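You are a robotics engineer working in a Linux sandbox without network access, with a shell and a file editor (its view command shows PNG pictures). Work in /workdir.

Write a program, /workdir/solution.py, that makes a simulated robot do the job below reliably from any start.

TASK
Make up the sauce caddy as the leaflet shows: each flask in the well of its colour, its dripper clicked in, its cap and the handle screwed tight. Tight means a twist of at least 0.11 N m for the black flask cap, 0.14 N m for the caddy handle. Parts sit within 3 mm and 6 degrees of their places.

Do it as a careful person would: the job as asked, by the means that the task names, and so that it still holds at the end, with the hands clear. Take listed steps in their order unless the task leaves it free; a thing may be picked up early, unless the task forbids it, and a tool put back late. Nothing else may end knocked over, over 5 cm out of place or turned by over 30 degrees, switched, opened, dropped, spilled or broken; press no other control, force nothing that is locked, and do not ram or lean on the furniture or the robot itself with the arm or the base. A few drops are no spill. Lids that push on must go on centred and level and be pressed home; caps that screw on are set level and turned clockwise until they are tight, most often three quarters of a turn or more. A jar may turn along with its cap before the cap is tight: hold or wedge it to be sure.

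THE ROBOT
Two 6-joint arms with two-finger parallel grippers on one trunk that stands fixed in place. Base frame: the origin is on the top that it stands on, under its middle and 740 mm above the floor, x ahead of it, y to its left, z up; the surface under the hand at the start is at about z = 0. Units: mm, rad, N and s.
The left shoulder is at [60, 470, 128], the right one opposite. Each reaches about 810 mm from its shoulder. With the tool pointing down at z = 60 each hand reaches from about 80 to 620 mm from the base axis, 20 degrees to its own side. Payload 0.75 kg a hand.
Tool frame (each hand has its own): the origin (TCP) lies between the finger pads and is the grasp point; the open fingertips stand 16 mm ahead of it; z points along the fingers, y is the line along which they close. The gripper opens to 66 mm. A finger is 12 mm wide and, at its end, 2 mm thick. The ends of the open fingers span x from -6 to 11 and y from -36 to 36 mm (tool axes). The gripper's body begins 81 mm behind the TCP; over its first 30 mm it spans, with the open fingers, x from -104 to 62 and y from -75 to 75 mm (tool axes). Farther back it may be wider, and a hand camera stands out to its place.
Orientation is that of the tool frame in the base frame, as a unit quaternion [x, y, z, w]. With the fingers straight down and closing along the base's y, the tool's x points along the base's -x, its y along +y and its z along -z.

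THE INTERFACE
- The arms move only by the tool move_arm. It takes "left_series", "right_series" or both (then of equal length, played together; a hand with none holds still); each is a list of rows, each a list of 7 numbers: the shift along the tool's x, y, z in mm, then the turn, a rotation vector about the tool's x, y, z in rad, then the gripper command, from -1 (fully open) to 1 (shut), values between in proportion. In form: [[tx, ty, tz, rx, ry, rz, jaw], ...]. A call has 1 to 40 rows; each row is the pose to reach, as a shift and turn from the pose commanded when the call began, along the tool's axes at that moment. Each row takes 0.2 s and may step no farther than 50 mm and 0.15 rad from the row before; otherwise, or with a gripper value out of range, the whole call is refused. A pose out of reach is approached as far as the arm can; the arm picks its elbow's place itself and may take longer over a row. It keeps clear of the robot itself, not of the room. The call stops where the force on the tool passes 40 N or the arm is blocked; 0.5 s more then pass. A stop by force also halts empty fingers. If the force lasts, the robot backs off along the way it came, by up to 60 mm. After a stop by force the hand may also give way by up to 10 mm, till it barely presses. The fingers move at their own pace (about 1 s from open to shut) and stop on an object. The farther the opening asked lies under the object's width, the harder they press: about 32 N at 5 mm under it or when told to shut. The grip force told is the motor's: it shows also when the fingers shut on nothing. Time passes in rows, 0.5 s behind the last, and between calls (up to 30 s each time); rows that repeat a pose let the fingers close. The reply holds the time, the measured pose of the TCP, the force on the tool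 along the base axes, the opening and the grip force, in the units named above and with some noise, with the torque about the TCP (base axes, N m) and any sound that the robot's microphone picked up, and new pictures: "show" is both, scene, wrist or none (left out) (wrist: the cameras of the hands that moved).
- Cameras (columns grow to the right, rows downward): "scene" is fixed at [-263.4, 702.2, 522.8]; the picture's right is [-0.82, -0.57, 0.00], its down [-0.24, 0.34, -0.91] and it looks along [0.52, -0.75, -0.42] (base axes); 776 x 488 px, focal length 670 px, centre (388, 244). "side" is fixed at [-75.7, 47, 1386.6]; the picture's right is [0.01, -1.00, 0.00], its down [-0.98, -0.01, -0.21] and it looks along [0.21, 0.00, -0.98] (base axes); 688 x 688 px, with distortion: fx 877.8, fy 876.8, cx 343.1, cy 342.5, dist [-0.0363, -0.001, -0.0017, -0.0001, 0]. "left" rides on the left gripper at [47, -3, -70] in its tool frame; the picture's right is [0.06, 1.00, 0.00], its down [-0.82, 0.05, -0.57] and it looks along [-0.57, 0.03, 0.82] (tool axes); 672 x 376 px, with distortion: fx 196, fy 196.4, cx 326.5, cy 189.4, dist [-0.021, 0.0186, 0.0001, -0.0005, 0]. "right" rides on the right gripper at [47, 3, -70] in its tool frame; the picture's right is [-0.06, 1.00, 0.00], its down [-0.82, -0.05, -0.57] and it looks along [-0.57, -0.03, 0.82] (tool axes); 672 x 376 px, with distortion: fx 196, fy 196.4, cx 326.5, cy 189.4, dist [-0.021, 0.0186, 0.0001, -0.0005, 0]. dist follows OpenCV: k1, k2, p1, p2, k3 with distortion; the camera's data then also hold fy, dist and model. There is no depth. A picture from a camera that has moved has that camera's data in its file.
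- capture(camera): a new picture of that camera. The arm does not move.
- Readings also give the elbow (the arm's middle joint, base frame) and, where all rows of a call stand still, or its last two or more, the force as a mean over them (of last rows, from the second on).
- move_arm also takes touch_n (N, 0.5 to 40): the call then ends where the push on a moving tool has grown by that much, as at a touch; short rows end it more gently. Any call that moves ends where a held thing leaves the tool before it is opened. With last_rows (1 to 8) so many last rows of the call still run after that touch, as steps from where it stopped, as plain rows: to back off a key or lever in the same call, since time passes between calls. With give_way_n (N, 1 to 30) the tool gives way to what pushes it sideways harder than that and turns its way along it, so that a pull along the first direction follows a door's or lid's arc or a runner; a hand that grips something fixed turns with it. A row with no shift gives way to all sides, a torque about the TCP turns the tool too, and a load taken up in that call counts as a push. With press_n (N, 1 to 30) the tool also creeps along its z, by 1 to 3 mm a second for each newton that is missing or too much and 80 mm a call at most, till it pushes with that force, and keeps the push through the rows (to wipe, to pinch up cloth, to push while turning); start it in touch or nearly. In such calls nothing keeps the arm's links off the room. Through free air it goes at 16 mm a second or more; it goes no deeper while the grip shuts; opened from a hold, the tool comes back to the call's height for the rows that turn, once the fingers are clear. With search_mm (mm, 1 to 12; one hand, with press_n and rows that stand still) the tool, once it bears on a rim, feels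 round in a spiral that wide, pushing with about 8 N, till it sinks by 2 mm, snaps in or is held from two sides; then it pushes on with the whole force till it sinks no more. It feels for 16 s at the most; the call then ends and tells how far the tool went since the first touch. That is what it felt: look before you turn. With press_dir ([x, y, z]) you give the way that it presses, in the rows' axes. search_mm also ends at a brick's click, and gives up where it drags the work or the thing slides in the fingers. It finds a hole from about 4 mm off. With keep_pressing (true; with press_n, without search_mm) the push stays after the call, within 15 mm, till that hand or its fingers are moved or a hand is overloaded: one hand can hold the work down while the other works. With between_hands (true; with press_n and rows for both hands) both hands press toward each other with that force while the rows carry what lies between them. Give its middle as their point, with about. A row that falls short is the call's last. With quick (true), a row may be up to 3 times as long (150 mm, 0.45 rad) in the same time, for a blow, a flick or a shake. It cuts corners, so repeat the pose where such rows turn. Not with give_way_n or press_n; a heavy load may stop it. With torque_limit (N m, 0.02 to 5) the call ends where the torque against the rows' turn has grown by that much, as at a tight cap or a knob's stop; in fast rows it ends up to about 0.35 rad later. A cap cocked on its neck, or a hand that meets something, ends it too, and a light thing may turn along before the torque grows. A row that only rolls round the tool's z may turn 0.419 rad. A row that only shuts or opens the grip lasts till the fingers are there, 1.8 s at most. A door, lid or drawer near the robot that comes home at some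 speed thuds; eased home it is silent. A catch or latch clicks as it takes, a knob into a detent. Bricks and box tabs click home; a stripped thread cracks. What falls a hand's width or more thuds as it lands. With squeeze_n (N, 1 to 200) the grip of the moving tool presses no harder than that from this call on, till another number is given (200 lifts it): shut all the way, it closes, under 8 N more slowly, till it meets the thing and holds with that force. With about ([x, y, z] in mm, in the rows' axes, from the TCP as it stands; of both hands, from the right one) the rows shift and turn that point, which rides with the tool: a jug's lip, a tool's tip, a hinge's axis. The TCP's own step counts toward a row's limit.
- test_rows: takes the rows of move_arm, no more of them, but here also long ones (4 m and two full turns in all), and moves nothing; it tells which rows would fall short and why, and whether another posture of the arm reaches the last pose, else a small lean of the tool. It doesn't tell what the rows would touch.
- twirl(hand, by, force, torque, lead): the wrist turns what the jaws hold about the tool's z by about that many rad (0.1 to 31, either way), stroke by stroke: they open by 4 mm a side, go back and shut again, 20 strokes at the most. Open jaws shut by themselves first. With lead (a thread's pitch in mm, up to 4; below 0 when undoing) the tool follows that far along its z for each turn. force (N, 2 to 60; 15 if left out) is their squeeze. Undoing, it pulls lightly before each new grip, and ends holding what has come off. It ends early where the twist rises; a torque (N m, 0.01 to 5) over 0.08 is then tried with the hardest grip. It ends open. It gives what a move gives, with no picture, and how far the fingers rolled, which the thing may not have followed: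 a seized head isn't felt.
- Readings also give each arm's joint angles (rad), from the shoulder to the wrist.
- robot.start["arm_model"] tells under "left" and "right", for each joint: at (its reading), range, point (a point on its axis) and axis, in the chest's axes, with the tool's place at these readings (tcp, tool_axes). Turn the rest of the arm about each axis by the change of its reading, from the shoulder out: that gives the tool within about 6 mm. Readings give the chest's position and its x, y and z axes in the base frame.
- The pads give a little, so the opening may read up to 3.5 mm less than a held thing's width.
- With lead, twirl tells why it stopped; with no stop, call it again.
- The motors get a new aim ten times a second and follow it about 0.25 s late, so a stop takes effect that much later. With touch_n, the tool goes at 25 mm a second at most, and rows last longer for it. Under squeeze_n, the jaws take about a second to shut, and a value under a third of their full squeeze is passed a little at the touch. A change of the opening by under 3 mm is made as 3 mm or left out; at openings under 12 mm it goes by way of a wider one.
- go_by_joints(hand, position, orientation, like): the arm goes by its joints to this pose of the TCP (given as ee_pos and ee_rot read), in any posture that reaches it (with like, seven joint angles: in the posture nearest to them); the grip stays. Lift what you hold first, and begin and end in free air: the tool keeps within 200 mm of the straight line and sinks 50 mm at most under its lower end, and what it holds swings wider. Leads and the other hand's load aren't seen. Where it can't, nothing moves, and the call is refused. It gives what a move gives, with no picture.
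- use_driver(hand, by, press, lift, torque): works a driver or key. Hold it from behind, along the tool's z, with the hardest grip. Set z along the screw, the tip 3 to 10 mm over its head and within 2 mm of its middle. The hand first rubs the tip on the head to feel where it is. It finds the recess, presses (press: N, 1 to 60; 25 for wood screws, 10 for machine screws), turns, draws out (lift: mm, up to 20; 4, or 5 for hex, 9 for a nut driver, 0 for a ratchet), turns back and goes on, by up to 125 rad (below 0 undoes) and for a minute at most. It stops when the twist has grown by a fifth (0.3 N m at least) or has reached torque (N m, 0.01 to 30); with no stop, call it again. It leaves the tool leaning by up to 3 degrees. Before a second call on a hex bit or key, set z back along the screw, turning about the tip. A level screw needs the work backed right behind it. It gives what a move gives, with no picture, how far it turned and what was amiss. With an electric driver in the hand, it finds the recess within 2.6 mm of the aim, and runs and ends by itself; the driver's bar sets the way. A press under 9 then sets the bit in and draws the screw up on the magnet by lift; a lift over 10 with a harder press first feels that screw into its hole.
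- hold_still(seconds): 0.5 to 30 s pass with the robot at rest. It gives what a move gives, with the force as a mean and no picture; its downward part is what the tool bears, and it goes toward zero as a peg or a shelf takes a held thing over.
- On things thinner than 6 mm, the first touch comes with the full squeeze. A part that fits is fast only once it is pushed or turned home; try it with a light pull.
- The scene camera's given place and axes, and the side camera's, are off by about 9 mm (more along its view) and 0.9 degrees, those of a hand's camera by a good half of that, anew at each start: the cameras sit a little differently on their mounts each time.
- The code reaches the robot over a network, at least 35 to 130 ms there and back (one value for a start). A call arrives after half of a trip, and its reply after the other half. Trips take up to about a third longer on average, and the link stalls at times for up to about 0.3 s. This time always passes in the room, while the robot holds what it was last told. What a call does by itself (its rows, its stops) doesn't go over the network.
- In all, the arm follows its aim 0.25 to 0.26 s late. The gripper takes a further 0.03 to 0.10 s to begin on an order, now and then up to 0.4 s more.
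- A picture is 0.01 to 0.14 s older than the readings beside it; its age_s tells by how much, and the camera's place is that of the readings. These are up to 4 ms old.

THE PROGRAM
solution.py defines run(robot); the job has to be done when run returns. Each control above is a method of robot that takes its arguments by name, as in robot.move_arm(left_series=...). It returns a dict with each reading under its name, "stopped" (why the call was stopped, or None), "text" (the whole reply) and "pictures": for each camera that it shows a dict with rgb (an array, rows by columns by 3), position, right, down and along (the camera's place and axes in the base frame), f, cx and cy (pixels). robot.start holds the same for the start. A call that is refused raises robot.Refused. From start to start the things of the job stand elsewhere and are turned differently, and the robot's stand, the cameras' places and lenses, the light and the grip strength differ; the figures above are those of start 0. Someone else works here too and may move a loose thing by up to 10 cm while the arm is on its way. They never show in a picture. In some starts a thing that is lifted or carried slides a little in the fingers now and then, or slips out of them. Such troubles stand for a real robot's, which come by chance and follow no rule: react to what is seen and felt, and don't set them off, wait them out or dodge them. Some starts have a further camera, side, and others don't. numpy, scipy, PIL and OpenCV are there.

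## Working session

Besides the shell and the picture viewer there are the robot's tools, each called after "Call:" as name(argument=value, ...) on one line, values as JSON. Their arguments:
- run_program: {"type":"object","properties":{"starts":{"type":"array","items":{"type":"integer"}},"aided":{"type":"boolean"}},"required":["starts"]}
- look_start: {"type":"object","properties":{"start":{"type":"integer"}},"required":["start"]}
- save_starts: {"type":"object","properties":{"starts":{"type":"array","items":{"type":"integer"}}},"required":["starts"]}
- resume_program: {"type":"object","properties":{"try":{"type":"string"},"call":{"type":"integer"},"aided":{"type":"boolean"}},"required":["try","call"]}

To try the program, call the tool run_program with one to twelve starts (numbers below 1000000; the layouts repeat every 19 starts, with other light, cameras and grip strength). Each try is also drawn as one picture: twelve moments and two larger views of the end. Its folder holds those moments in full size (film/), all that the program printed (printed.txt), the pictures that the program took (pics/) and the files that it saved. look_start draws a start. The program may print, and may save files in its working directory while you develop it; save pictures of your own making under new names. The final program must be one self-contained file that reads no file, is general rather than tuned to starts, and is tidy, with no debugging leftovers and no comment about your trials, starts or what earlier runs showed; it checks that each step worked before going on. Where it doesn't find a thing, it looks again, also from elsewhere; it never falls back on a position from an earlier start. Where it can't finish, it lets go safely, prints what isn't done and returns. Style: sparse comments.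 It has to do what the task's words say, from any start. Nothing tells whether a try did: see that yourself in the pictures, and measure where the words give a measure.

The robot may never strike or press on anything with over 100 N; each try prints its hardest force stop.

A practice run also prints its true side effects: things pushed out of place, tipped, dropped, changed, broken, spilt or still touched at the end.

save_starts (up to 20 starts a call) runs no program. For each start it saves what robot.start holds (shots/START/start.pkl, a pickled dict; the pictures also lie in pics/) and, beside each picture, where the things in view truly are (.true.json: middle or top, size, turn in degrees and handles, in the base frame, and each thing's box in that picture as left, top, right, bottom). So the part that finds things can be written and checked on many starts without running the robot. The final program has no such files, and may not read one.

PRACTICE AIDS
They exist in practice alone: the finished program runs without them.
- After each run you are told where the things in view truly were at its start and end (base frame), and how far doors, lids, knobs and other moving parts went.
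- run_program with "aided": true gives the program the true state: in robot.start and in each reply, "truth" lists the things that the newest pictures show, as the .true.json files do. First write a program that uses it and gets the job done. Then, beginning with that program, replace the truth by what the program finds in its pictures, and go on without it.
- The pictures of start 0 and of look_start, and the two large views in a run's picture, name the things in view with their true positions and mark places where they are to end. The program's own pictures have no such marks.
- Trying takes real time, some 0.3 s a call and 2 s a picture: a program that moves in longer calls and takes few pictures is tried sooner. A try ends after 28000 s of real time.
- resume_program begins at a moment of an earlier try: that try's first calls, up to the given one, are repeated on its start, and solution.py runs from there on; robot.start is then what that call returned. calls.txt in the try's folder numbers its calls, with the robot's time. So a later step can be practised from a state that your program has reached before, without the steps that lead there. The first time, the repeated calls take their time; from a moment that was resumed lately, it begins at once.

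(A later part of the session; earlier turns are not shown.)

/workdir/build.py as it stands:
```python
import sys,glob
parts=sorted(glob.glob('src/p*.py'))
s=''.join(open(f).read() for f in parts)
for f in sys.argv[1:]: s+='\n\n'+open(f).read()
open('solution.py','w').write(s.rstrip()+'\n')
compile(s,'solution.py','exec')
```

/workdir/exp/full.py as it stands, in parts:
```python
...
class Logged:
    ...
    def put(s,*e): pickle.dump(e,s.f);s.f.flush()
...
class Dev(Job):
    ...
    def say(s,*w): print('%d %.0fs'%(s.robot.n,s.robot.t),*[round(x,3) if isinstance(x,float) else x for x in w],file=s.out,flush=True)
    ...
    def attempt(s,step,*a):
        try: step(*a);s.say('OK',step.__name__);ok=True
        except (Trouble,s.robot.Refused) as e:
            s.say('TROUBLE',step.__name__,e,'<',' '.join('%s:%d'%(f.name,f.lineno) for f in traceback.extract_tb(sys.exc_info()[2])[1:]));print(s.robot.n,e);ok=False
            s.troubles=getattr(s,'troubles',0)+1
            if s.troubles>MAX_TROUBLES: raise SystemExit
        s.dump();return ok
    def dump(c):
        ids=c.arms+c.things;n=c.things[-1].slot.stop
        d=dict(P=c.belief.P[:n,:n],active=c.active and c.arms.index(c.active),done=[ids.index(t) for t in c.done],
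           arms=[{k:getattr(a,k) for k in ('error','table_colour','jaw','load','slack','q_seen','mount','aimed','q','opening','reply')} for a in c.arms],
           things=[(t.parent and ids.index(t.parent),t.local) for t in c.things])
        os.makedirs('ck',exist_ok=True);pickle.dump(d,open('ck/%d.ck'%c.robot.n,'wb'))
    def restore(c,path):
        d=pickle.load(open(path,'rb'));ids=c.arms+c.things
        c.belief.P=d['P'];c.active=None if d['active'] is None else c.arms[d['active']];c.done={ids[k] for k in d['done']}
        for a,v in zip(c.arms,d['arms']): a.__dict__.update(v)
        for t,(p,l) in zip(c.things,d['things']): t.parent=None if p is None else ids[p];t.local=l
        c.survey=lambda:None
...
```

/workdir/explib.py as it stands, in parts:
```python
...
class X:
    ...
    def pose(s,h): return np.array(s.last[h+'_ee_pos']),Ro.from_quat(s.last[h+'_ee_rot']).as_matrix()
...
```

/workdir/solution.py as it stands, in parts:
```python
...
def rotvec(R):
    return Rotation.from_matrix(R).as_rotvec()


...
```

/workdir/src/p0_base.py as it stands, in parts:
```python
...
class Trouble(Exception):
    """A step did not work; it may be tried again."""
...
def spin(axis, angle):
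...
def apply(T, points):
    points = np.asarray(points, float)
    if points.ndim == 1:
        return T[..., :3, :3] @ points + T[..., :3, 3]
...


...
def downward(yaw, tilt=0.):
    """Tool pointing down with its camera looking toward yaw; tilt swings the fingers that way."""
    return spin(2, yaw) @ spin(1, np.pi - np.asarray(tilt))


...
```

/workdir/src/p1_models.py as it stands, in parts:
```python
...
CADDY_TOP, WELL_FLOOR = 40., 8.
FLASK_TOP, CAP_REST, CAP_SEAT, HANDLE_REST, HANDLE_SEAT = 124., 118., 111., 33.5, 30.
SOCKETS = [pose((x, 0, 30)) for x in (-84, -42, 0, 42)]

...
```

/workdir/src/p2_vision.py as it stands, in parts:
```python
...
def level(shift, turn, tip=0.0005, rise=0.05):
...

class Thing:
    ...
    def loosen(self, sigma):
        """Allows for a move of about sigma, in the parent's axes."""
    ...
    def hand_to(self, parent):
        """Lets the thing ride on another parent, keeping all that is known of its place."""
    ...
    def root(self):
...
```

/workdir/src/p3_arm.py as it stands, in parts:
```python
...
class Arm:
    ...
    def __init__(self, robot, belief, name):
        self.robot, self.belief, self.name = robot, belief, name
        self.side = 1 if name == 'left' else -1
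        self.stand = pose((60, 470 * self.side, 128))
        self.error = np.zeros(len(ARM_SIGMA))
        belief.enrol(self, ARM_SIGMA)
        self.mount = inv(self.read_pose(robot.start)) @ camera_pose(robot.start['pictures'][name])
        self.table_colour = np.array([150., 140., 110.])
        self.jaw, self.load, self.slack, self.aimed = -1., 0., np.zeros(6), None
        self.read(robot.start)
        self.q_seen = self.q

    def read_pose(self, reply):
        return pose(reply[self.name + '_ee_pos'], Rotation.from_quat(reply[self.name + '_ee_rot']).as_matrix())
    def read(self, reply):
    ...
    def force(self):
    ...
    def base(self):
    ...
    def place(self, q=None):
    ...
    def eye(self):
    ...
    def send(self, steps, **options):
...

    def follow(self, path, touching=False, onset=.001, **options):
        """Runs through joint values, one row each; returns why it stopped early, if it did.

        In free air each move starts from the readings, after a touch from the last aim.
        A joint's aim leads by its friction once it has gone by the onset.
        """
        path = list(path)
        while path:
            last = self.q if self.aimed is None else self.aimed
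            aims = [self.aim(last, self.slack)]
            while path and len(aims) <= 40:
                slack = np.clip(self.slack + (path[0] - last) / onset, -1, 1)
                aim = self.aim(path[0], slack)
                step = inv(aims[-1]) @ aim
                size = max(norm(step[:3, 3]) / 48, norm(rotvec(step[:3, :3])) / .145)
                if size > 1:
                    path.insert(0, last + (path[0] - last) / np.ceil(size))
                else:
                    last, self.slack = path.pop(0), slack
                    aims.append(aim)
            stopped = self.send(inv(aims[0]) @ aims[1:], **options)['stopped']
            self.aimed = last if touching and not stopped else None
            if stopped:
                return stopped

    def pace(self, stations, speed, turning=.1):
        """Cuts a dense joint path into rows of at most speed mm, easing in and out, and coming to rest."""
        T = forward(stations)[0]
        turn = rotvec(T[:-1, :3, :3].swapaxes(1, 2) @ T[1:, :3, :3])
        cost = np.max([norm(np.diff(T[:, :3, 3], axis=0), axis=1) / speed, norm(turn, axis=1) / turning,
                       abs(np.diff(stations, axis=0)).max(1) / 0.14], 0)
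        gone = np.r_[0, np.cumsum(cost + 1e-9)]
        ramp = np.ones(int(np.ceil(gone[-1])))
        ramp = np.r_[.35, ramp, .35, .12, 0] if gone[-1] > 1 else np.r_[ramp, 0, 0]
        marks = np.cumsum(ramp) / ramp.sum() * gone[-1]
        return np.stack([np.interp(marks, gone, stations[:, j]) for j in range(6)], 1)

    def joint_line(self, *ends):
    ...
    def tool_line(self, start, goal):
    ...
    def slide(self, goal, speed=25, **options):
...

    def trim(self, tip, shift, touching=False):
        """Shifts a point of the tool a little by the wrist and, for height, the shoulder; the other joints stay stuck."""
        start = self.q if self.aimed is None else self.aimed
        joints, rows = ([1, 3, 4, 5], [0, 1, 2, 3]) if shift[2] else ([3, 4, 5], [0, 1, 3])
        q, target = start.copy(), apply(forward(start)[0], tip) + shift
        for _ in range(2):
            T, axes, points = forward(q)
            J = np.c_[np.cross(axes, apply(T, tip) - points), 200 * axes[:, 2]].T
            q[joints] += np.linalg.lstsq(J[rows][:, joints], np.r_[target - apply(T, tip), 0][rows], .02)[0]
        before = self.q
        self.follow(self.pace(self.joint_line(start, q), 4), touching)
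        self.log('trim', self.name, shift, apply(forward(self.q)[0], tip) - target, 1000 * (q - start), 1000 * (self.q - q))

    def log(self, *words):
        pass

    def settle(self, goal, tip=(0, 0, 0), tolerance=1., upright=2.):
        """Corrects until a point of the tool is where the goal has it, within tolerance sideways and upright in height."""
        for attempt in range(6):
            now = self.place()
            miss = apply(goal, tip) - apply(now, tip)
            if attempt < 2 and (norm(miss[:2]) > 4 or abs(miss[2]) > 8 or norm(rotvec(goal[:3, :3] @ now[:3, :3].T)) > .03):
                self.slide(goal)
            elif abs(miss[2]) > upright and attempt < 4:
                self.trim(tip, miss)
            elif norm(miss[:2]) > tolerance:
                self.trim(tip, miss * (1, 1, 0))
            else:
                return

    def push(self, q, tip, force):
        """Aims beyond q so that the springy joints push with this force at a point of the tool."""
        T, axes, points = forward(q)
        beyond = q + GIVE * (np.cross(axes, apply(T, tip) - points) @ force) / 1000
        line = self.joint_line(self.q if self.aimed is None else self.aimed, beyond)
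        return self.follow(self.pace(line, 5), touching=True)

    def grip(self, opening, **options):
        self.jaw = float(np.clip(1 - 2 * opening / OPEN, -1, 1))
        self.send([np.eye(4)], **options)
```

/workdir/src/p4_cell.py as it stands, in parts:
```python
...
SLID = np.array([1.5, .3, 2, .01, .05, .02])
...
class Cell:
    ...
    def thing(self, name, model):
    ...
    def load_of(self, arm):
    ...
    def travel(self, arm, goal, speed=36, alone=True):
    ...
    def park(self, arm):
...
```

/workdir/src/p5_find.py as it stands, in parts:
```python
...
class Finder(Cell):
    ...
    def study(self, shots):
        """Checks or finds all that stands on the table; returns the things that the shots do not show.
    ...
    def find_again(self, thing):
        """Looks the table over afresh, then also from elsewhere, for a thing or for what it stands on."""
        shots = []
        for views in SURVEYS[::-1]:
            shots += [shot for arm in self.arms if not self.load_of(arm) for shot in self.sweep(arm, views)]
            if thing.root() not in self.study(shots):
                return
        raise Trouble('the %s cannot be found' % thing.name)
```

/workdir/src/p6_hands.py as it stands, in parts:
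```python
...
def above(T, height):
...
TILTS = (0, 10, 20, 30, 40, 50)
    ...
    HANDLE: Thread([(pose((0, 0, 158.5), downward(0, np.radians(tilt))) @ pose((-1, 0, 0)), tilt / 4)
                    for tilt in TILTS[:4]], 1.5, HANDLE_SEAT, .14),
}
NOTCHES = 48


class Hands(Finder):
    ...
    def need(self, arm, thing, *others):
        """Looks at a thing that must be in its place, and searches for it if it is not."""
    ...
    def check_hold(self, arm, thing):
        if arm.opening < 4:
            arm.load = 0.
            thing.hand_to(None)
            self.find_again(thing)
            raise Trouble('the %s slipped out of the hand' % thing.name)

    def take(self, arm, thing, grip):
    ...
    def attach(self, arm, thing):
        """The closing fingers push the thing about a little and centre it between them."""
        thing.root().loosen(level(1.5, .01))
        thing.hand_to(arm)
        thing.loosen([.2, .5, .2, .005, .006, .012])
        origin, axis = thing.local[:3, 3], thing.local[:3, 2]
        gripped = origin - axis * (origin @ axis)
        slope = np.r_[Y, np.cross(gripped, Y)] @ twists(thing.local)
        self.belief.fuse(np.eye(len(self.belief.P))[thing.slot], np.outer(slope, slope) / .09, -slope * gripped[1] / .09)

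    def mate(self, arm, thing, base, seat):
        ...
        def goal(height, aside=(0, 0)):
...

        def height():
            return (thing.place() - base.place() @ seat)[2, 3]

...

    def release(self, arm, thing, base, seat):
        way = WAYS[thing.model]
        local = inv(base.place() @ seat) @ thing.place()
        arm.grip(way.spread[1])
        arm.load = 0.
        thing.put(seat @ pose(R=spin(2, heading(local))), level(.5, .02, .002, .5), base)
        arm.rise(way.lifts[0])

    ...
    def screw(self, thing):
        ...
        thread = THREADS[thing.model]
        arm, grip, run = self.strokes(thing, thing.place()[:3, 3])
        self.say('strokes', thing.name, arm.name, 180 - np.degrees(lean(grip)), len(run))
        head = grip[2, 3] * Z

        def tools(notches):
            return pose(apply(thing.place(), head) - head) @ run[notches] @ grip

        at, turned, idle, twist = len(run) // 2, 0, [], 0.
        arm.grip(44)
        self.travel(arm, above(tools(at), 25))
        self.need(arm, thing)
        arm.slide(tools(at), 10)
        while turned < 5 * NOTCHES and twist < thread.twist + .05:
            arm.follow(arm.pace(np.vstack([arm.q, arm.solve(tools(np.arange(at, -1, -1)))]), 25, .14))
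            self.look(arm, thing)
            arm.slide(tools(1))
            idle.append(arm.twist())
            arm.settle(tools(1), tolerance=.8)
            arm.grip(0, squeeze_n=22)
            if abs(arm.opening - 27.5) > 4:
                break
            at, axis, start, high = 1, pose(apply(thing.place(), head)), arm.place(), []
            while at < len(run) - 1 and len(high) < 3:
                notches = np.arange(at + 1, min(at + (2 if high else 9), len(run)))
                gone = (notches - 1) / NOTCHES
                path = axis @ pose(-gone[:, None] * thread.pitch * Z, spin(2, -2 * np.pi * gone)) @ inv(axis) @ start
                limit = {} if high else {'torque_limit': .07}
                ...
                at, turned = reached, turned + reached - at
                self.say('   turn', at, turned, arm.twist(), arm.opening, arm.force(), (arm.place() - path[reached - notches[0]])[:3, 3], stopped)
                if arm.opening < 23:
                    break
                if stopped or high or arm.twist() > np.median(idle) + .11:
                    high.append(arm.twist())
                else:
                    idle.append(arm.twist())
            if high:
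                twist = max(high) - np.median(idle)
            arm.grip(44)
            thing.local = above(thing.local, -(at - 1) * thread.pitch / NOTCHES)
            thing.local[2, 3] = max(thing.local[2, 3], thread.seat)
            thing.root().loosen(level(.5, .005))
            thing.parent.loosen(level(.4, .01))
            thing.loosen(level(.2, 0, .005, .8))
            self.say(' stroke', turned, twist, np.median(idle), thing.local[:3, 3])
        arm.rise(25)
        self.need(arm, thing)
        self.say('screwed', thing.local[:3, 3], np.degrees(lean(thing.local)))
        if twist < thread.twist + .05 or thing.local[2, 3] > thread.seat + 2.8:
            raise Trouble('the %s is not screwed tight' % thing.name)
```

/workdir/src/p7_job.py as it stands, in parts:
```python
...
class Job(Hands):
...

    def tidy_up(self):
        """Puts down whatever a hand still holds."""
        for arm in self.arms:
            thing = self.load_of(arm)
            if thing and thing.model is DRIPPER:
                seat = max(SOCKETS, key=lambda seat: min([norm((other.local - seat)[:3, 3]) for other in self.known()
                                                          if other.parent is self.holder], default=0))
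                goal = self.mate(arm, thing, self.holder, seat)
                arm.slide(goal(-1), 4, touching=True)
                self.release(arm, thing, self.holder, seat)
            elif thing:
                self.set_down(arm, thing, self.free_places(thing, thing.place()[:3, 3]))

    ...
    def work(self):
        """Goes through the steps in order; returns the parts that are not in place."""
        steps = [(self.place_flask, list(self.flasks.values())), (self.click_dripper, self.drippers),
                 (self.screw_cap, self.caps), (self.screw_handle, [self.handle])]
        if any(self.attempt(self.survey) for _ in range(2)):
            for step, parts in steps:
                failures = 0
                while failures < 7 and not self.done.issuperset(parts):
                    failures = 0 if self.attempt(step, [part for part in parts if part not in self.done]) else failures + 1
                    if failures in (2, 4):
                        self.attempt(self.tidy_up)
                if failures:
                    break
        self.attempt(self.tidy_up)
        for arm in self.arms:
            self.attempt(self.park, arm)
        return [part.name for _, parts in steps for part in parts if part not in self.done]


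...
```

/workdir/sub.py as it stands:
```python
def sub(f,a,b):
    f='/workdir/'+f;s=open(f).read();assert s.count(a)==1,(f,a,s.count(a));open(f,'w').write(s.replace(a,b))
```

```bash
cd /workdir && cp -r src src_024 && cat > /tmp/e.py <<'E'
from sub import sub
H='src/p6_hands.py'
s=open(H).read()
a=s.index("        def height():\n            return (thing.place() - base.place() @ seat)[2, 3]")
b=s.index("    def release(self")
s=s[:a]+'''        def depth():
            return way.mouth - (thing.place() - base.place() @ seat)[2, 3]

        def look():
            self.check_hold(arm, thing)
            base.root().loosen(level(.3, .003))
            base.loosen(level(.3, .003))
            self.need(arm, base, thing)

        self.travel(arm, goal(way.lifts[1]))
        look()
        arm.slide(goal(way.mouth + 9), 10)
        for attempt in range(20):
            look()
            aside = spin(2, 2.4 * attempt)[:2, 0] * .6 * max(0, attempt - 2) ** .5
            foot = apply(thing.local, way.foot)
            arm.slide(goal(way.mouth + 4, aside), 4)
            arm.settle(goal(way.mouth + 4, aside), foot, .6, 3, tries=2)
            before = (thing.place() - base.place() @ seat)[:3, 3]
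            for push in (5.5, 9):
                arm.slide(goal(way.mouth - push, aside), 4, touching=True)
                self.say('mate', thing.name, attempt, before - way.mouth * Z, apply(arm.place(), foot) - apply(goal(way.mouth), foot), arm.force())
                if depth() > SUNK or arm.force()[2] > 5.5 or thing is self.handle:
                    break
            if depth() < SUNK and thing is self.handle:
                arm.feel_for_hole()
                self.say('felt', apply(arm.place(), foot) - apply(goal(way.mouth), foot), arm.force(), [l for l in arm.reply['text'].split('\\n') if not l.startswith(('left', 'right', 'chest', 't:'))])
            # A thing that slides in the fingers feels like one that sinks, so only a look can tell.
            thing.loosen(SLID / 3)
            if depth() > SUNK:
                self.check_hold(arm, thing)
                self.look(arm, base, thing)
                self.say('sunk', depth())
                if depth() > SUNK - 1:
                    return goal
            arm.slide(above(arm.place(), 9 + depth()), 6)
        raise Trouble('the %s does not go into its place' % thing.name)

'''+s[b:]
open(H,'w').write(s)
sub(H,"NOTCHES = 48\n","NOTCHES = 48\nSUNK = 3.\n")
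sub(H,"for tilt in TILTS[:4]], 1.5, HANDLE_SEAT, .14)","for tilt in TILTS[:4]], 1.25, HANDLE_SEAT, .14)")
sub('src/p1_models.py',"33.5, 30.\n","33.5, 28.5\n")
A='src/p3_arm.py'
sub(A,"tolerance=1., upright=2.):","tolerance=1., upright=2., tries=4):")
sub(A,"for attempt in range(6):","for attempt in range(tries):")
sub(A,"elif abs(miss[2]) > upright and attempt < 4:","elif abs(miss[2]) > upright:")
sub(A,"    def grip(self, opening",'''    def feel_for_hole(self):
        self.aimed = None
        self.send([np.eye(4)] * 2, press_n=3, search_mm=4, press_dir=[*map(float, -self.place()[2, :3])])

    def grip(self, opening''')
# screw
sub(H,"while turned < 5 * NOTCHES and twist","while turned < 6 * NOTCHES and twist")
sub(H,"""            if high:
                twist = max(high) - np.median(idle)""","""            if len(high) > 1:
                twist = sorted(high)[-2] - np.median(idle)""")
sub(H,"thing.local[2, 3] > thread.seat + 2.8","thing.local[2, 3] > thread.seat + 3.5")
# holding
sub(H,"""        if arm.opening < 4:
            arm.load = 0.
            thing.hand_to(None)
            self.find_again(thing)
            raise Trouble('the %s slipped out of the hand' % thing.name)
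""","""        if abs(arm.opening - arm.gripped) > 3:
            arm.read(self.robot.hold_still(seconds=1.5))
            arm.gripped = arm.opening
            if arm.opening < 3:
                arm.load = 0.
                thing.put(None, None)
                raise Trouble('the %s slipped out of the hand' % thing.name)
            thing.loosen(SLID * (3, 1, 12, 3, 3, 10))
            self.look(arm, thing)
""")
sub(H,"""        thing.root().loosen(level(1.5, .01))
        thing.hand_to(arm)""","""        arm.gripped = arm.opening
        thing.root().loosen(level(1.5, .01))
        thing.hand_to(arm)""")
sub(A,"self.jaw, self.load, self.slack, self.aimed = -1., 0., np.zeros(6), None","self.jaw, self.load, self.gripped, self.slack, self.aimed = -1., 0., 0., np.zeros(6), None")
sub(H,"thing.put(None, None)","thing.parent = thing.local = None")
J='src/p7_job.py'
sub(J,"""                    failures = 0 if self.attempt(step, [part for part in parts if part not in self.done]) else failures + 1
""","""                    left = [part for part in parts if part not in self.done]
                    failures = 0 if self.attempt(self.take_stock, left) and self.attempt(step, left) else failures + 1
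""")
sub(J,"    def tidy_up(self):",'''    def take_stock(self, parts):
        """Frees the hands of what they should not hold, and finds the parts that were lost."""
        for arm in self.arms:
            if self.load_of(arm):
                self.attempt(self.check_hold, arm, self.load_of(arm))
            if arm.jaw == 1 and not self.load_of(arm):
                arm.grip(44)
        for part in parts:
            if part.local is None:
                self.find_again(part)

    def tidy_up(self):''')
sub('exp/full.py',"'aimed','q',","'aimed','gripped','q',")
sub('exp/full.py',"step(*a);s.say('OK',step.__name__);ok=True","step(*a);ok=True;step.__name__ in ('take_stock','check_hold') or s.say('OK',step.__name__)")
F='src/p5_find.py'
sub(F,"""            if thing.root() not in self.study(shots):
                return
""","""            if thing.root() not in self.study(shots) and thing.local is not None:
                return
""")
E
PYTHONPATH=/workdir python /tmp/e.py && python build.py exp/full.py && cat tr.py | head -30 && cat logs.py
```

```text
import sys,numpy as np
from logs import load_log
L=load_log(sys.argv[1]);a,b=int(sys.argv[2]),int(sys.argv[3]);near=None
for i in range(a,b):
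    n,k,o=L[i]
    if n!='move_arm': continue
    h='left' if 'left_series' in k else 'right';p=np.array(o[h+'_ee_pos']);T=o.get('truth') or []
    s=''
    for name in sys.argv[4:]:
        c=[t for t in T if name in t['name']]
        if c: t=min(c,key=lambda t:np.linalg.norm(np.array(t['centre'][:2])-p[:2]));s+=' %s%s y%d t%d'%(name,[int(x) for x in t['centre']],t['yaw'],t.get('tilt',0))
    print(i,len(k[h+'_series']),'P',p,'q6',o[h+'_joint angles'][-1],'T',o[h+'_torque'],'w',o[h+'_width'],o[h+'_grasp_force'],s)
import pickle,os
def load_log(run):
    d=run if run.startswith('/') else '/workdir/runs/'+run
    if os.path.exists(d+'/log.pkl'): return pickle.load(open(d+'/log.pkl','rb'))
    L=[];f=open(d+'/log.pk','rb')
    while True:
        try: L.append(pickle.load(f))
        except EOFError: return L
```

```bash
cd /workdir && echo "RESUME=('024_start38',694)" > exp/r.py && python build.py exp/full.py exp/r.py && ls runs/024_start38/ck
```

```text
1019.ck
1045.ck
1046.ck
1047.ck
116.ck
156.ck
213.ck
242.ck
267.ck
30.ck
304.ck
334.ck
438.ck
510.ck
60.ck
606.ck
694.ck
889.ck
915.ck
941.ck
967.ck
993.ck
```

Call:
resume_program(try="024_start38", call=694, aided=true)

```text
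start 38: the program ran to its end; ended at 1547 s after 254 calls; force stops 0; side effects: none; picture: runs/029_start38/film.png
truly, at the start (base frame, mm): sauce caddy middle [281.0, 52.0, 20.0], turned -85.0 degrees; red sauce flask middle [241.0, 180.0, 62.0], turned 144.0 degrees; yellow sauce flask middle [357.0, 323.0, 62.0], turned -52.0 degrees; green sauce flask middle [122.0, 262.0, 62.0], turned -52.0 degrees; brown sauce flask middle [172.0, 355.0, 62.0], turned -129.0 degrees; white dripper middle [295.0, -119.0, 34.0], turned -92.0 degrees; black flask cap middle [139.0, -217.0, 16.0], turned 78.0 degrees; white dripper middle [294.0, -161.0, 34.0], turned -92.0 degrees; black flask cap middle [470.0, -184.0, 16.0], turned 75.0 degrees; white dripper middle [293.0, -203.0, 34.0], turned -92.0 degrees; black flask cap middle [382.0, -307.0, 16.0], turned 177.0 degrees; white dripper middle [292.0, -245.0, 34.0], turned -92.0 degrees; black flask cap middle [218.0, -293.0, 16.0], turned -160.0 degrees; caddy handle middle [140.0, -72.0, 10.0], turned 1.0 degrees; dripper holder middle [293.0, -203.0, 15.0], turned -92.0 degrees; leaflet middle [598.0, 141.0, 133.0], turned -86.0 degrees
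truly, at the end (base frame, mm): sauce caddy middle [282.0, 50.0, 20.0], turned -86.0 degrees; red sauce flask middle [317.0, 90.0, 70.0], turned 92.0 degrees; yellow sauce flask middle [321.0, 15.0, 70.0], turned -86.0 degrees; green sauce flask middle [243.0, 85.0, 70.0], turned -89.0 degrees; brown sauce flask middle [247.0, 11.0, 70.0], turned -89.0 degrees; white dripper middle [317.0, 90.0, 136.0], turned -86.0 degrees; black flask cap middle [321.0, 15.0, 135.0], turned 73.0 degrees; white dripper middle [243.0, 85.0, 136.0], turned -75.0 degrees; black flask cap middle [243.0, 85.0, 135.0], turned 121.0 degrees; white dripper middle [247.0, 11.0, 136.0], turned -75.0 degrees; black flask cap middle [317.0, 90.0, 135.0], turned 61.0 degrees; white dripper middle [321.0, 15.0, 136.0], turned -72.0 degrees; black flask cap middle [247.0, 11.0, 135.0], turned -142.0 degrees; caddy handle middle [282.0, 50.0, 115.0], turned 156.0 degrees; dripper holder middle [292.0, -204.0, 15.0], turned -91.0 degrees
missing []
cpu 17 calls 254
```

```bash
cd /workdir && grep -v '      look\|   find\| trim \|   turn' runs/029_start38/say.txt | cut -c1-330
```

```text
0 0s OK <lambda>
57 1218s mate handle 0 [-0.13 -0.39  4.12] [ 0.56 -2.    1.7 ] [ 3.5 -8.3  6. ]
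58 1234s felt [ 0.16 -3.73  0.11] [ 5.9 -6.1  6.1] ['the left tool went since the first touch: [-2.2, 0.2, -1.5]']
64 1243s mate handle 1 [-0.67  1.59  2.82] [ 0.3   0.42 -5.6 ] [ 4.  -7.1  3.1]
65 1243s sunk 5.402
69 1248s confirm handle [-0.03  0.06  0.39] 0.266
69 1248s strokes handle left 0.0 34
85 1276s  stroke 32 0.0 0.09 [ 0.44  0.49 32.76]
95 1298s  stroke 64 0.0 0.09 [ 0.79  0.85 32.22]
108 1325s  stroke 96 0.0 0.1 [ 1.06  1.09 31.59]
118 1349s  stroke 128 0.0 0.09 [ 1.14  1.37 31.09]
128 1373s  stroke 160 0.0 0.09 [ 1.26  1.6  30.46]
139 1398s !! stopped in row 8 (left hand): the torque grew by the amount asked; the commanded pose is now the measured one
141 1400s  stroke 192 -0.46 0.09 [ 1.29  1.67 29.64]
150 1417s !! stopped in row 2 (left hand): the torque grew by the amount asked; the commanded pose is now the measured one
153 1420s  stroke 195 0.11 0.09 [ 1.32  1.78 29.68]
159 1428s !! stopped in row 2 (left hand): the torque grew by the amount asked; the commanded pose is now the measured one
162 1431s  stroke 198 0.05 0.09 [ 1.33  1.92 29.66]
168 1439s !! stopped in row 2 (left hand): the torque grew by the amount asked; the commanded pose is now the measured one
171 1442s  stroke 201 0.14 0.09 [ 1.32  1.84 29.7 ]
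178 1451s !! stopped in row 3 (left hand): the torque grew by the amount asked; the commanded pose is now the measured one
181 1454s  stroke 204 0.13 0.09 [ 1.27  1.77 29.72]
187 1462s !! stopped in row 3 (left hand): the torque grew by the amount asked; the commanded pose is now the measured one
190 1466s  stroke 207 0.11 0.09 [ 1.24  1.79 29.66]
195 1472s !! stopped in row 3 (left hand): the torque grew by the amount asked; the commanded pose is now the measured one
198 1476s  stroke 210 0.12 0.09 [ 1.29  1.71 29.56]
203 1482s !! stopped in row 2 (left hand): the torque grew by the amount asked; the commanded pose is now the measured one
206 1485s  stroke 213 0.15 0.09 [ 1.3   1.66 29.6 ]
211 1492s !! stopped in row 3 (left hand): the torque grew by the amount asked; the commanded pose is now the measured one
214 1495s  stroke 216 0.16 0.09 [ 1.3  1.7 29.6]
220 1504s !! stopped in row 3 (left hand): the torque grew by the amount asked; the commanded pose is now the measured one
223 1506s  stroke 219 0.175 0.085 [ 1.23  1.71 29.63]
228 1513s !! stopped in row 3 (left hand): the torque grew by the amount asked; the commanded pose is now the measured one
231 1516s  stroke 222 0.08 0.09 [ 1.25  1.75 29.56]
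236 1523s !! stopped in row 3 (left hand): the torque grew by the amount asked; the commanded pose is now the measured one
239 1526s  stroke 225 0.14 0.09 [ 1.28  1.68 29.41]
247 1536s !! stopped in row 3 (left hand): the torque grew by the amount asked; the commanded pose is now the measured one
250 1539s  stroke 228 0.19 0.09 [ 1.25  1.73 29.38]
252 1541s screwed [ 1.41  1.77 29.4 ] 1.03
252 1541s OK screw_handle
252 1541s OK tidy_up
253 1546s OK park
254 1547s OK park
```

```bash
cd /workdir && grep '   turn' runs/029_start38/say.txt | awk '$1>125 && $1<200' | cut -c1-90; python tr.py 029_start38 144 172 | cut -c1-200
```

```text
126 1369s    turn 25 152 0.08 28.1 [ 3.7 -6.4  4.2] [1.49 1.77 0.19] None
127 1372s    turn 33 160 0.06 28.1 [ 3.9 -7.1  0.4] [1.73 0.95 0.22] None
136 1391s    turn 9 168 0.11 26.5 [ 1.7 -4.6  7.6] [-0.5   1.03 -0.19] None
137 1393s    turn 17 176 0.13 26.4 [ 3.  -5.3  5.5] [-0.1   1.97 -0.38] None
138 1395s    turn 25 184 0.09 26.4 [ 0.7 -0.4 -2.8] [ 1.19  1.98 -0.67] None
139 1398s    turn 32 191 -0.37 26.4 [ 1.9 -2.8  0.6] [ 1.44  1.43 -0.52] stopped in row 8 
140 1398s    turn 33 192 0.35 26.4 [-3.9  8.4  0.3] [ 1.37  1.26 -0.69] None
150 1417s    turn 2 193 -0.29 28.1 [ 0.6 -0.4  1.8] [0.05 0.13 0.04] stopped in row 2 (lef
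151 1418s    turn 3 194 0.34 28.7 [ 0.3 -4.6  6.4] [-1.19 -0.72  0.05] None
152 1419s    turn 4 195 0.2 28.1 [-0.8  0.2 -0.3] [-3.23 -1.27  0.14] None
159 1428s    turn 2 196 -0.24 28.2 [ 1.5 -1.8  1.9] [-0.6  -0.63  0.12] stopped in row 2 (
160 1429s    turn 3 197 0.14 28.6 [-2.7  0.5 -0.7] [-2.39 -1.33 -0.09] None
161 1430s    turn 4 198 0.22 27.9 [-5.5  4.3 -0.8] [-4.35 -1.63  0.25] None
168 1439s    turn 2 199 -0.25 28.2 [ 1.4 -2.   1.9] [-0.46 -0.06  0.02] stopped in row 2 (
169 1440s    turn 3 200 0.33 28.6 [-3.5  7.2 -5.4] [ 0.89  1.71 -0.03] None
170 1441s    turn 4 201 0.23 28.6 [-0.1 -2.1  0.6] [ 0.27  0.59 -0.  ] None
178 1451s    turn 2 202 -0.2 28.2 [ 0.6 -3.4  2.4] [ 0.02 -0.01  0.03] stopped in row 3 (l
179 1452s    turn 3 203 0.33 28.6 [-1.3  2.4 -0.2] [ 1.14  1.33 -0.05] None
180 1453s    turn 4 204 0.22 28.6 [ 0.6 -1.   0.8] [ 1.39  0.97 -0.01] None
187 1462s    turn 2 205 -0.26 28.2 [ 2.  -3.   2.9] [-1.84 -1.8   0.03] stopped in row 3 (
188 1463s    turn 3 206 0.22 27.7 [ 0.4 -8.8  4.7] [-3.7  -2.27  0.2 ] None
189 1465s    turn 4 207 0.2 27.0 [-0.5 -5.   1.2] [-5.63 -2.55  0.12] None
195 1472s    turn 2 208 -0.22 28.2 [ 1.1 -3.4  3. ] [-1.75 -1.77  0.22] stopped in row 3 (
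196 1474s    turn 3 209 0.21 28.1 [ 1.6 -9.   6. ] [-3.22 -1.89 -0.03] None
197 1474s    turn 4 210 0.27 27.4 [-1.1 -2.9  2. ] [-5.45 -2.34 -0.1 ] None
144 6 P [279.4  47.8 188.1] q6 2.037 T [0.05, 0.09, 0.06] w 44.4 0.1 
145 3 P [278.   48.5 187.7] q6 2.037 T [0.14, 0.01, 0.02] w 44.4 0.1 
146 3 P [278.8  45.5 187.5] q6 2.037 T [0.1, -0.02, 0.07] w 44.4 0.0 
147 3 P [277.3  48.2 187.3] q6 2.037 T [-0.1, 0.01, 0.06] w 44.4 0.1 
148 3 P [277.9  47.5 187.3] q6 2.037 T [0.06, 0.07, 0.02] w 44.4 0.1 
149 1 P [277.8  47.2 187.3] q6 2.037 T [0.22, 0.22, 0.01] w 28.2 18.4 
150 8 P [277.9  47.3 187.3] q6 2.011 T [-0.1, 0.02, -0.29] w 28.1 18.4 
151 2 P [276.7  46.4 187.3] q6 1.803 T [0.08, -0.04, 0.34] w 28.7 21.1 
152 1 P [274.7  45.8 187.4] q6 1.665 T [-0.1, -0.1, 0.2] w 28.1 18.6 
153 1 P [276.5  47.  187.4] q6 1.658 T [0.09, 0.0, 0.08] w 44.0 0.0 
154 8 P [276.2  48.6 185.6] q6 2.175 T [0.03, -0.04, -0.07] w 44.0 0.0 
156 6 P [277.9  48.5 188.3] q6 2.037 T [0.04, 0.08, 0.07] w 44.0 0.1 
157 3 P [278.3  47.8 186.5] q6 2.037 T [0.03, 0.06, 0.03] w 44.0 0.1 
158 1 P [278.1  47.6 186.6] q6 2.03 T [-0.11, 0.01, 0.06] w 28.1 19.4 
159 8 P [277.6  46.9 186.7] q6 1.995 T [-0.12, 0.02, -0.24] w 28.2 19.7 
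160 2 P [275.9  46.1 186.5] q6 1.785 T [-0.04, -0.04, 0.14] w 28.6 21.0 
161 1 P [274.   45.7 186.8] q6 1.656 T [-0.1, -0.03, 0.22] w 27.9 18.3 
162 1 P [277.9  47.6 186.5] q6 1.648 T [0.06, 0.11, 0.07] w 43.9 0.1 
163 8 P [277.7  50.4 184.6] q6 2.178 T [-0.07, 0.01, -0.11] w 43.9 0.0 
165 6 P [277.8  46.4 189. ] q6 2.023 T [0.08, -0.01, 0.1] w 43.9 0.1 
166 3 P [278.4  48.4 187.6] q6 2.023 T [-0.07, 0.0, 0.06] w 43.9 0.0 
167 1 P [278.9  48.2 186.7] q6 2.023 T [0.15, 0.23, -0.07] w 28.1 19.3 
168 8 P [278.6  48.  186.7] q6 1.984 T [0.06, 0.06, -0.25] w 28.2 19.7 
169 2 P [280.1  49.6 186.6] q6 1.794 T [-0.14, -0.01, 0.33] w 28.6 20.8 
170 1 P [279.6  48.3 186.6] q6 1.66 T [0.11, 0.04, 0.23] w 28.6 20.0 
171 1 P [279.7  48.1 186.6] q6 1.649 T [-0.02, 0.02, 0.1] w 44.4 0.0 
```

```bash
cd /workdir && cat > /tmp/e.py <<'E'
from sub import sub
H='src/p6_hands.py'
sub(H,"at, turned, idle, twist = len(run) // 2, 0, [], 0.","at, turned, idle, peaks, twist = len(run) // 2, 0, [], [], 0.")
sub(H,"arm.grip(0, squeeze_n=22)","arm.grip(0, squeeze_n=24 + 2 * len(peaks))")
sub(H,"""            if len(high) > 1:
                twist = sorted(high)[-2] - np.median(idle)""","""            peaks = peaks + [peak - np.median(idle) for peak in high] if high else []
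            twist = sorted(peaks + [0, 0])[-2]""")
E
PYTHONPATH=/workdir python /tmp/e.py; cat > exp/noise2.py <<'E'
def run(robot):
    r=Logged(robot);c=Dev(r);a=c.arms[0]
    c.park(c.arms[1]);rng=np.random.default_rng(0)
    for T,tips in ((pose((280,50,200),downward(-.8)),([4,0,26.],[0,0,158.])),(pose((300,40,150),downward(-1.,.6)),([14,0,22.],))):
        c.travel(a,T)
        for speed in (4,1.2):
            Q=[]
            for i in range(12):
                d=np.r_[rng.normal(size=2)*.7,0];G=pose(d)@T;row=[]
                a.slide(above(G,14),10,touching=True)
                for h in (4,0,-4):
                    a.slide(above(G,h),speed,touching=True);row.append([apply(a.place(),t)-apply(above(G,h),t) for t in tips])
                Q.append(row)
            Q=np.array(Q)@spin(2,a.q[0])
            for k,t in enumerate(tips):
                E=Q[:,:,k]
                print(t,speed,'abs std',E[:,0].std(0),E[:,1].std(0),'inc1',(E[:,1]-E[:,0]).mean(0),(E[:,1]-E[:,0]).std(0),'inc2',(E[:,2]-E[:,1]).mean(0),(E[:,2]-E[:,1]).std(0))
E
python build.py exp/full.py exp/noise2.py
```

```text
(no output)
```

Call:
run_program(starts=[38], aided=true)

```text
start 38: the program ran to its end; ended at 422 s after 195 calls; force stops 0; side effects: none; picture: runs/030_start38/film.png
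truly, at the start (base frame, mm): sauce caddy middle [281.0, 52.0, 20.0], turned -85.0 degrees; red sauce flask middle [241.0, 180.0, 62.0], turned 144.0 degrees; yellow sauce flask middle [357.0, 323.0, 62.0], turned -52.0 degrees; green sauce flask middle [122.0, 262.0, 62.0], turned -52.0 degrees; brown sauce flask middle [172.0, 355.0, 62.0], turned -129.0 degrees; white dripper middle [295.0, -119.0, 34.0], turned -92.0 degrees; black flask cap middle [139.0, -217.0, 16.0], turned 78.0 degrees; white dripper middle [294.0, -161.0, 34.0], turned -92.0 degrees; black flask cap middle [470.0, -184.0, 16.0], turned 75.0 degrees; white dripper middle [293.0, -203.0, 34.0], turned -92.0 degrees; black flask cap middle [382.0, -307.0, 16.0], turned 177.0 degrees; white dripper middle [292.0, -245.0, 34.0], turned -92.0 degrees; black flask cap middle [218.0, -293.0, 16.0], turned -160.0 degrees; caddy handle middle [140.0, -72.0, 10.0], turned 1.0 degrees; dripper holder middle [293.0, -203.0, 15.0], turned -92.0 degrees; leaflet middle [598.0, 141.0, 133.0], turned -86.0 degrees
truly, at the end (base frame, mm): sauce caddy middle [281.0, 52.0, 20.0], turned -85.0 degrees; red sauce flask middle [241.0, 180.0, 62.0], turned 144.0 degrees; yellow sauce flask middle [357.0, 323.0, 62.0], turned -52.0 degrees; green sauce flask middle [122.0, 262.0, 62.0], turned -52.0 degrees; brown sauce flask middle [172.0, 355.0, 62.0], turned -129.0 degrees; white dripper middle [295.0, -119.0, 34.0], turned -92.0 degrees; black flask cap middle [139.0, -217.0, 16.0], turned 78.0 degrees; white dripper middle [294.0, -161.0, 34.0], turned -92.0 degrees; black flask cap middle [470.0, -184.0, 16.0], turned 75.0 degrees; white dripper middle [293.0, -203.0, 34.0], turned -92.0 degrees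; black flask cap middle [382.0, -307.0, 16.0], turned 177.0 degrees; white dripper middle [292.0, -245.0, 34.0], turned -92.0 degrees; black flask cap middle [218.0, -293.0, 16.0], turned -160.0 degrees; caddy handle middle [140.0, -72.0, 10.0], turned 1.0 degrees; dripper holder middle [293.0, -203.0, 15.0], turned -92.0 degrees; leaflet middle [598.0, 141.0, 133.0], turned -86.0 degrees
[4, 0, 26.0] 4 abs std [0.4  0.39 0.66] [0.3  0.41 0.58] inc1 [ 0.12 -0.11 -0.02] [0.38 0.32 0.86] inc2 [-0.09  0.07  0.07] [0.28 0.33 0.72]
[0, 0, 158.0] 4 abs std [0.39 0.41 0.66] [0.57 0.48 0.58] inc1 [ 0.17 -0.18 -0.02] [0.54 0.47 0.87] inc2 [-0.09  0.15  0.07] [0.46 0.5  0.72]
[4, 0, 26.0] 1.2 abs std [0.29 0.4  0.63] [0.42 0.39 0.95] inc1 [-0.01 -0.28 -0.12] [0.42 0.5  1.12] inc2 [-0.13 -0.1  -0.36] [0.48 0.15 1.46]
[0, 0, 158.0] 1.2 abs std [0.57 0.44 0.63] [0.65 0.41 0.96] inc1 [-0.06 -0.35 -0.12] [0.64 0.63 1.12] inc2 [-0.33 -0.14 -0.37] [0.65 0.24 1.47]
[14, 0, 22.0] 4 abs std [0.29 0.77 0.64] [0.55 0.52 0.49] inc1 [-0.08  0.02 -0.12] [0.47 0.53 0.66] inc2 [0.35 0.14 0.24] [0.52 0.6  0.83]
[14, 0, 22.0] 1.2 abs std [0.61 0.43 0.5 ] [0.48 0.73 0.77] inc1 [-0.08 -0.12 -0.26] [0.44 0.81 0.9 ] inc2 [ 0.26 -0.06 -0.07] [0.47 0.59 0.71]
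```

```bash
cd /workdir && cat > /tmp/e.py <<'E'
from sub import sub
A='src/p3_arm.py';H='src/p6_hands.py'
s=open(A).read()
a=s.index("    def follow(self");b=s.index("    def pace(self")
s=s[:a]+'''    def follow(self, path, touching=False, onset=.001, **options):
        """Runs through joint values, one row each; returns why it stopped early, if it did.

        A joint's aim leads by its friction once it has gone by the onset. Each move comes to rest
        with some scatter, so where the aim puts the arm is averaged over the last moves in free air.
        """
        path, start = list(path), self.aimed
        while path:
            aims = [self.aim(self.aimed, self.slack)]
            while path and len(aims) <= 40:
                slack = np.clip(self.slack + (path[0] - self.aimed) / onset, -1, 1)
                aim = self.aim(path[0], slack)
                step = inv(aims[-1]) @ aim
                size = max(norm(step[:3, 3]) / 48, norm(rotvec(step[:3, :3])) / .145)
                if size > 1:
                    path.insert(0, self.aimed + (path[0] - self.aimed) / np.ceil(size))
                else:
                    self.aimed, self.slack = path.pop(0), slack
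                    aims.append(aim)
            stopped = self.send(inv(aims[0]) @ aims[1:], **options)['stopped']
            if stopped:
                self.aimed, self.doubt = self.q, 100.
                return stopped
        self.doubt += .1 + (norm(self.aimed - start) / .12) ** 2
        if not touching:
            self.doubt /= 1 + self.doubt
            self.aimed = self.aimed + self.doubt * (self.q - self.aimed)

'''+s[b:]
a=s.index("    def trim(self");b=s.index("    def push(self")
s=s[:a]+'''    def log(self, *words):
        pass

    def settle(self, goal, tip=(0, 0, 0), tolerance=1., upright=2.):
        """Comes down to the goal anew until a point of the tool is within tolerance sideways and upright in height."""
        for _ in range(4):
            miss = apply(goal, tip) - apply(self.place(), tip)
            self.log('miss', self.name, miss, self.doubt)
            if norm(miss[:2]) < tolerance and abs(miss[2]) < upright:
                return
            top = pose(7 * Z) @ goal
            self.follow([*self.pace(self.tool_line(self.place(), top), 10), *self.pace(self.tool_line(top, goal), 4)])

'''+s[b:]
open(A,'w').write(s)
sub(A,"""        line = self.joint_line(self.q if self.aimed is None else self.aimed, beyond)
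        return self.follow(self.pace(line, 5), touching=True)""","""        return self.follow(self.pace(self.joint_line(self.aimed, beyond), 5), touching=True)""")
sub(A,"""        self.aimed = None
        self.send([np.eye(4)] * 2, press_n=3, search_mm=4, press_dir=[*map(float, -self.place()[2, :3])])
""","""        self.send([np.eye(4)] * 2, press_n=3, search_mm=4, press_dir=[*map(float, -self.place()[2, :3])])
        self.aimed, self.doubt = self.q, 100.
""")
s=open(A).read()
a=s.index("    def feel_for_hole");b=s.index("    def grip(self")
open(A,'w').write(s[:a]+s[b:])
sub(A,"self.slack, self.aimed = -1., 0., 0., np.zeros(6), None","self.slack, self.doubt = -1., 0., 0., np.zeros(6), 100.")
sub(A,"        self.q_seen = self.q\n\n    def read_pose","        self.aimed = self.q_seen = self.q\n\n    def read_pose")
s=open(H).read()
a=s.index("            if depth() < SUNK and thing is self.handle:");b=s.index("            # A thing that slides in the fingers feels")
open(H,'w').write(s[:a]+s[b:])
sub(H,"arm.settle(goal(way.mouth + 4, aside), foot, .6, 3, tries=2)","arm.settle(goal(way.mouth + 4, aside), foot, .7, 2.5)")
sub(H,"arm.slide(above(arm.place(), 9 + depth()), 6)","arm.slide(above(arm.place(), 11 + depth()), 6, touching=True)")
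sub(H,"arm.slide(goal(way.mouth + 9), 10)","arm.slide(goal(way.mouth + 11), 10)")
sub('exp/full.py',"'aimed','gripped',","'aimed','doubt','gripped',")
sub('exp/full.py',"for a,v in zip(c.arms,d['arms']): a.__dict__.update(v)","for a,v in zip(c.arms,d['arms']): a.__dict__.update({k:x for k,x in v.items() if x is not None})")
E
PYTHONPATH=/workdir python /tmp/e.py && python build.py exp/full.py && grep -n "aimed\|\.trim" solution.py | cut -c1-140
```

```text
544:        self.aimed = self.q_seen = self.q
623:        path, start = list(path), self.aimed
625:            aims = [self.aim(self.aimed, self.slack)]
627:                slack = np.clip(self.slack + (path[0] - self.aimed) / onset, -1, 1)
632:                    path.insert(0, self.aimed + (path[0] - self.aimed) / np.ceil(size))
634:                    self.aimed, self.slack = path.pop(0), slack
638:                self.aimed, self.doubt = self.q, 100.
640:        self.doubt += .1 + (norm(self.aimed - start) / .12) ** 2
643:            self.aimed = self.aimed + self.doubt * (self.q - self.aimed)
697:        return self.follow(self.pace(self.joint_line(self.aimed, beyond), 5), touching=True)
1634:           arms=[{k:getattr(a,k) for k in ('error','table_colour','jaw','load','slack','q_seen','mount','aimed','doubt','gripped','q','
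```

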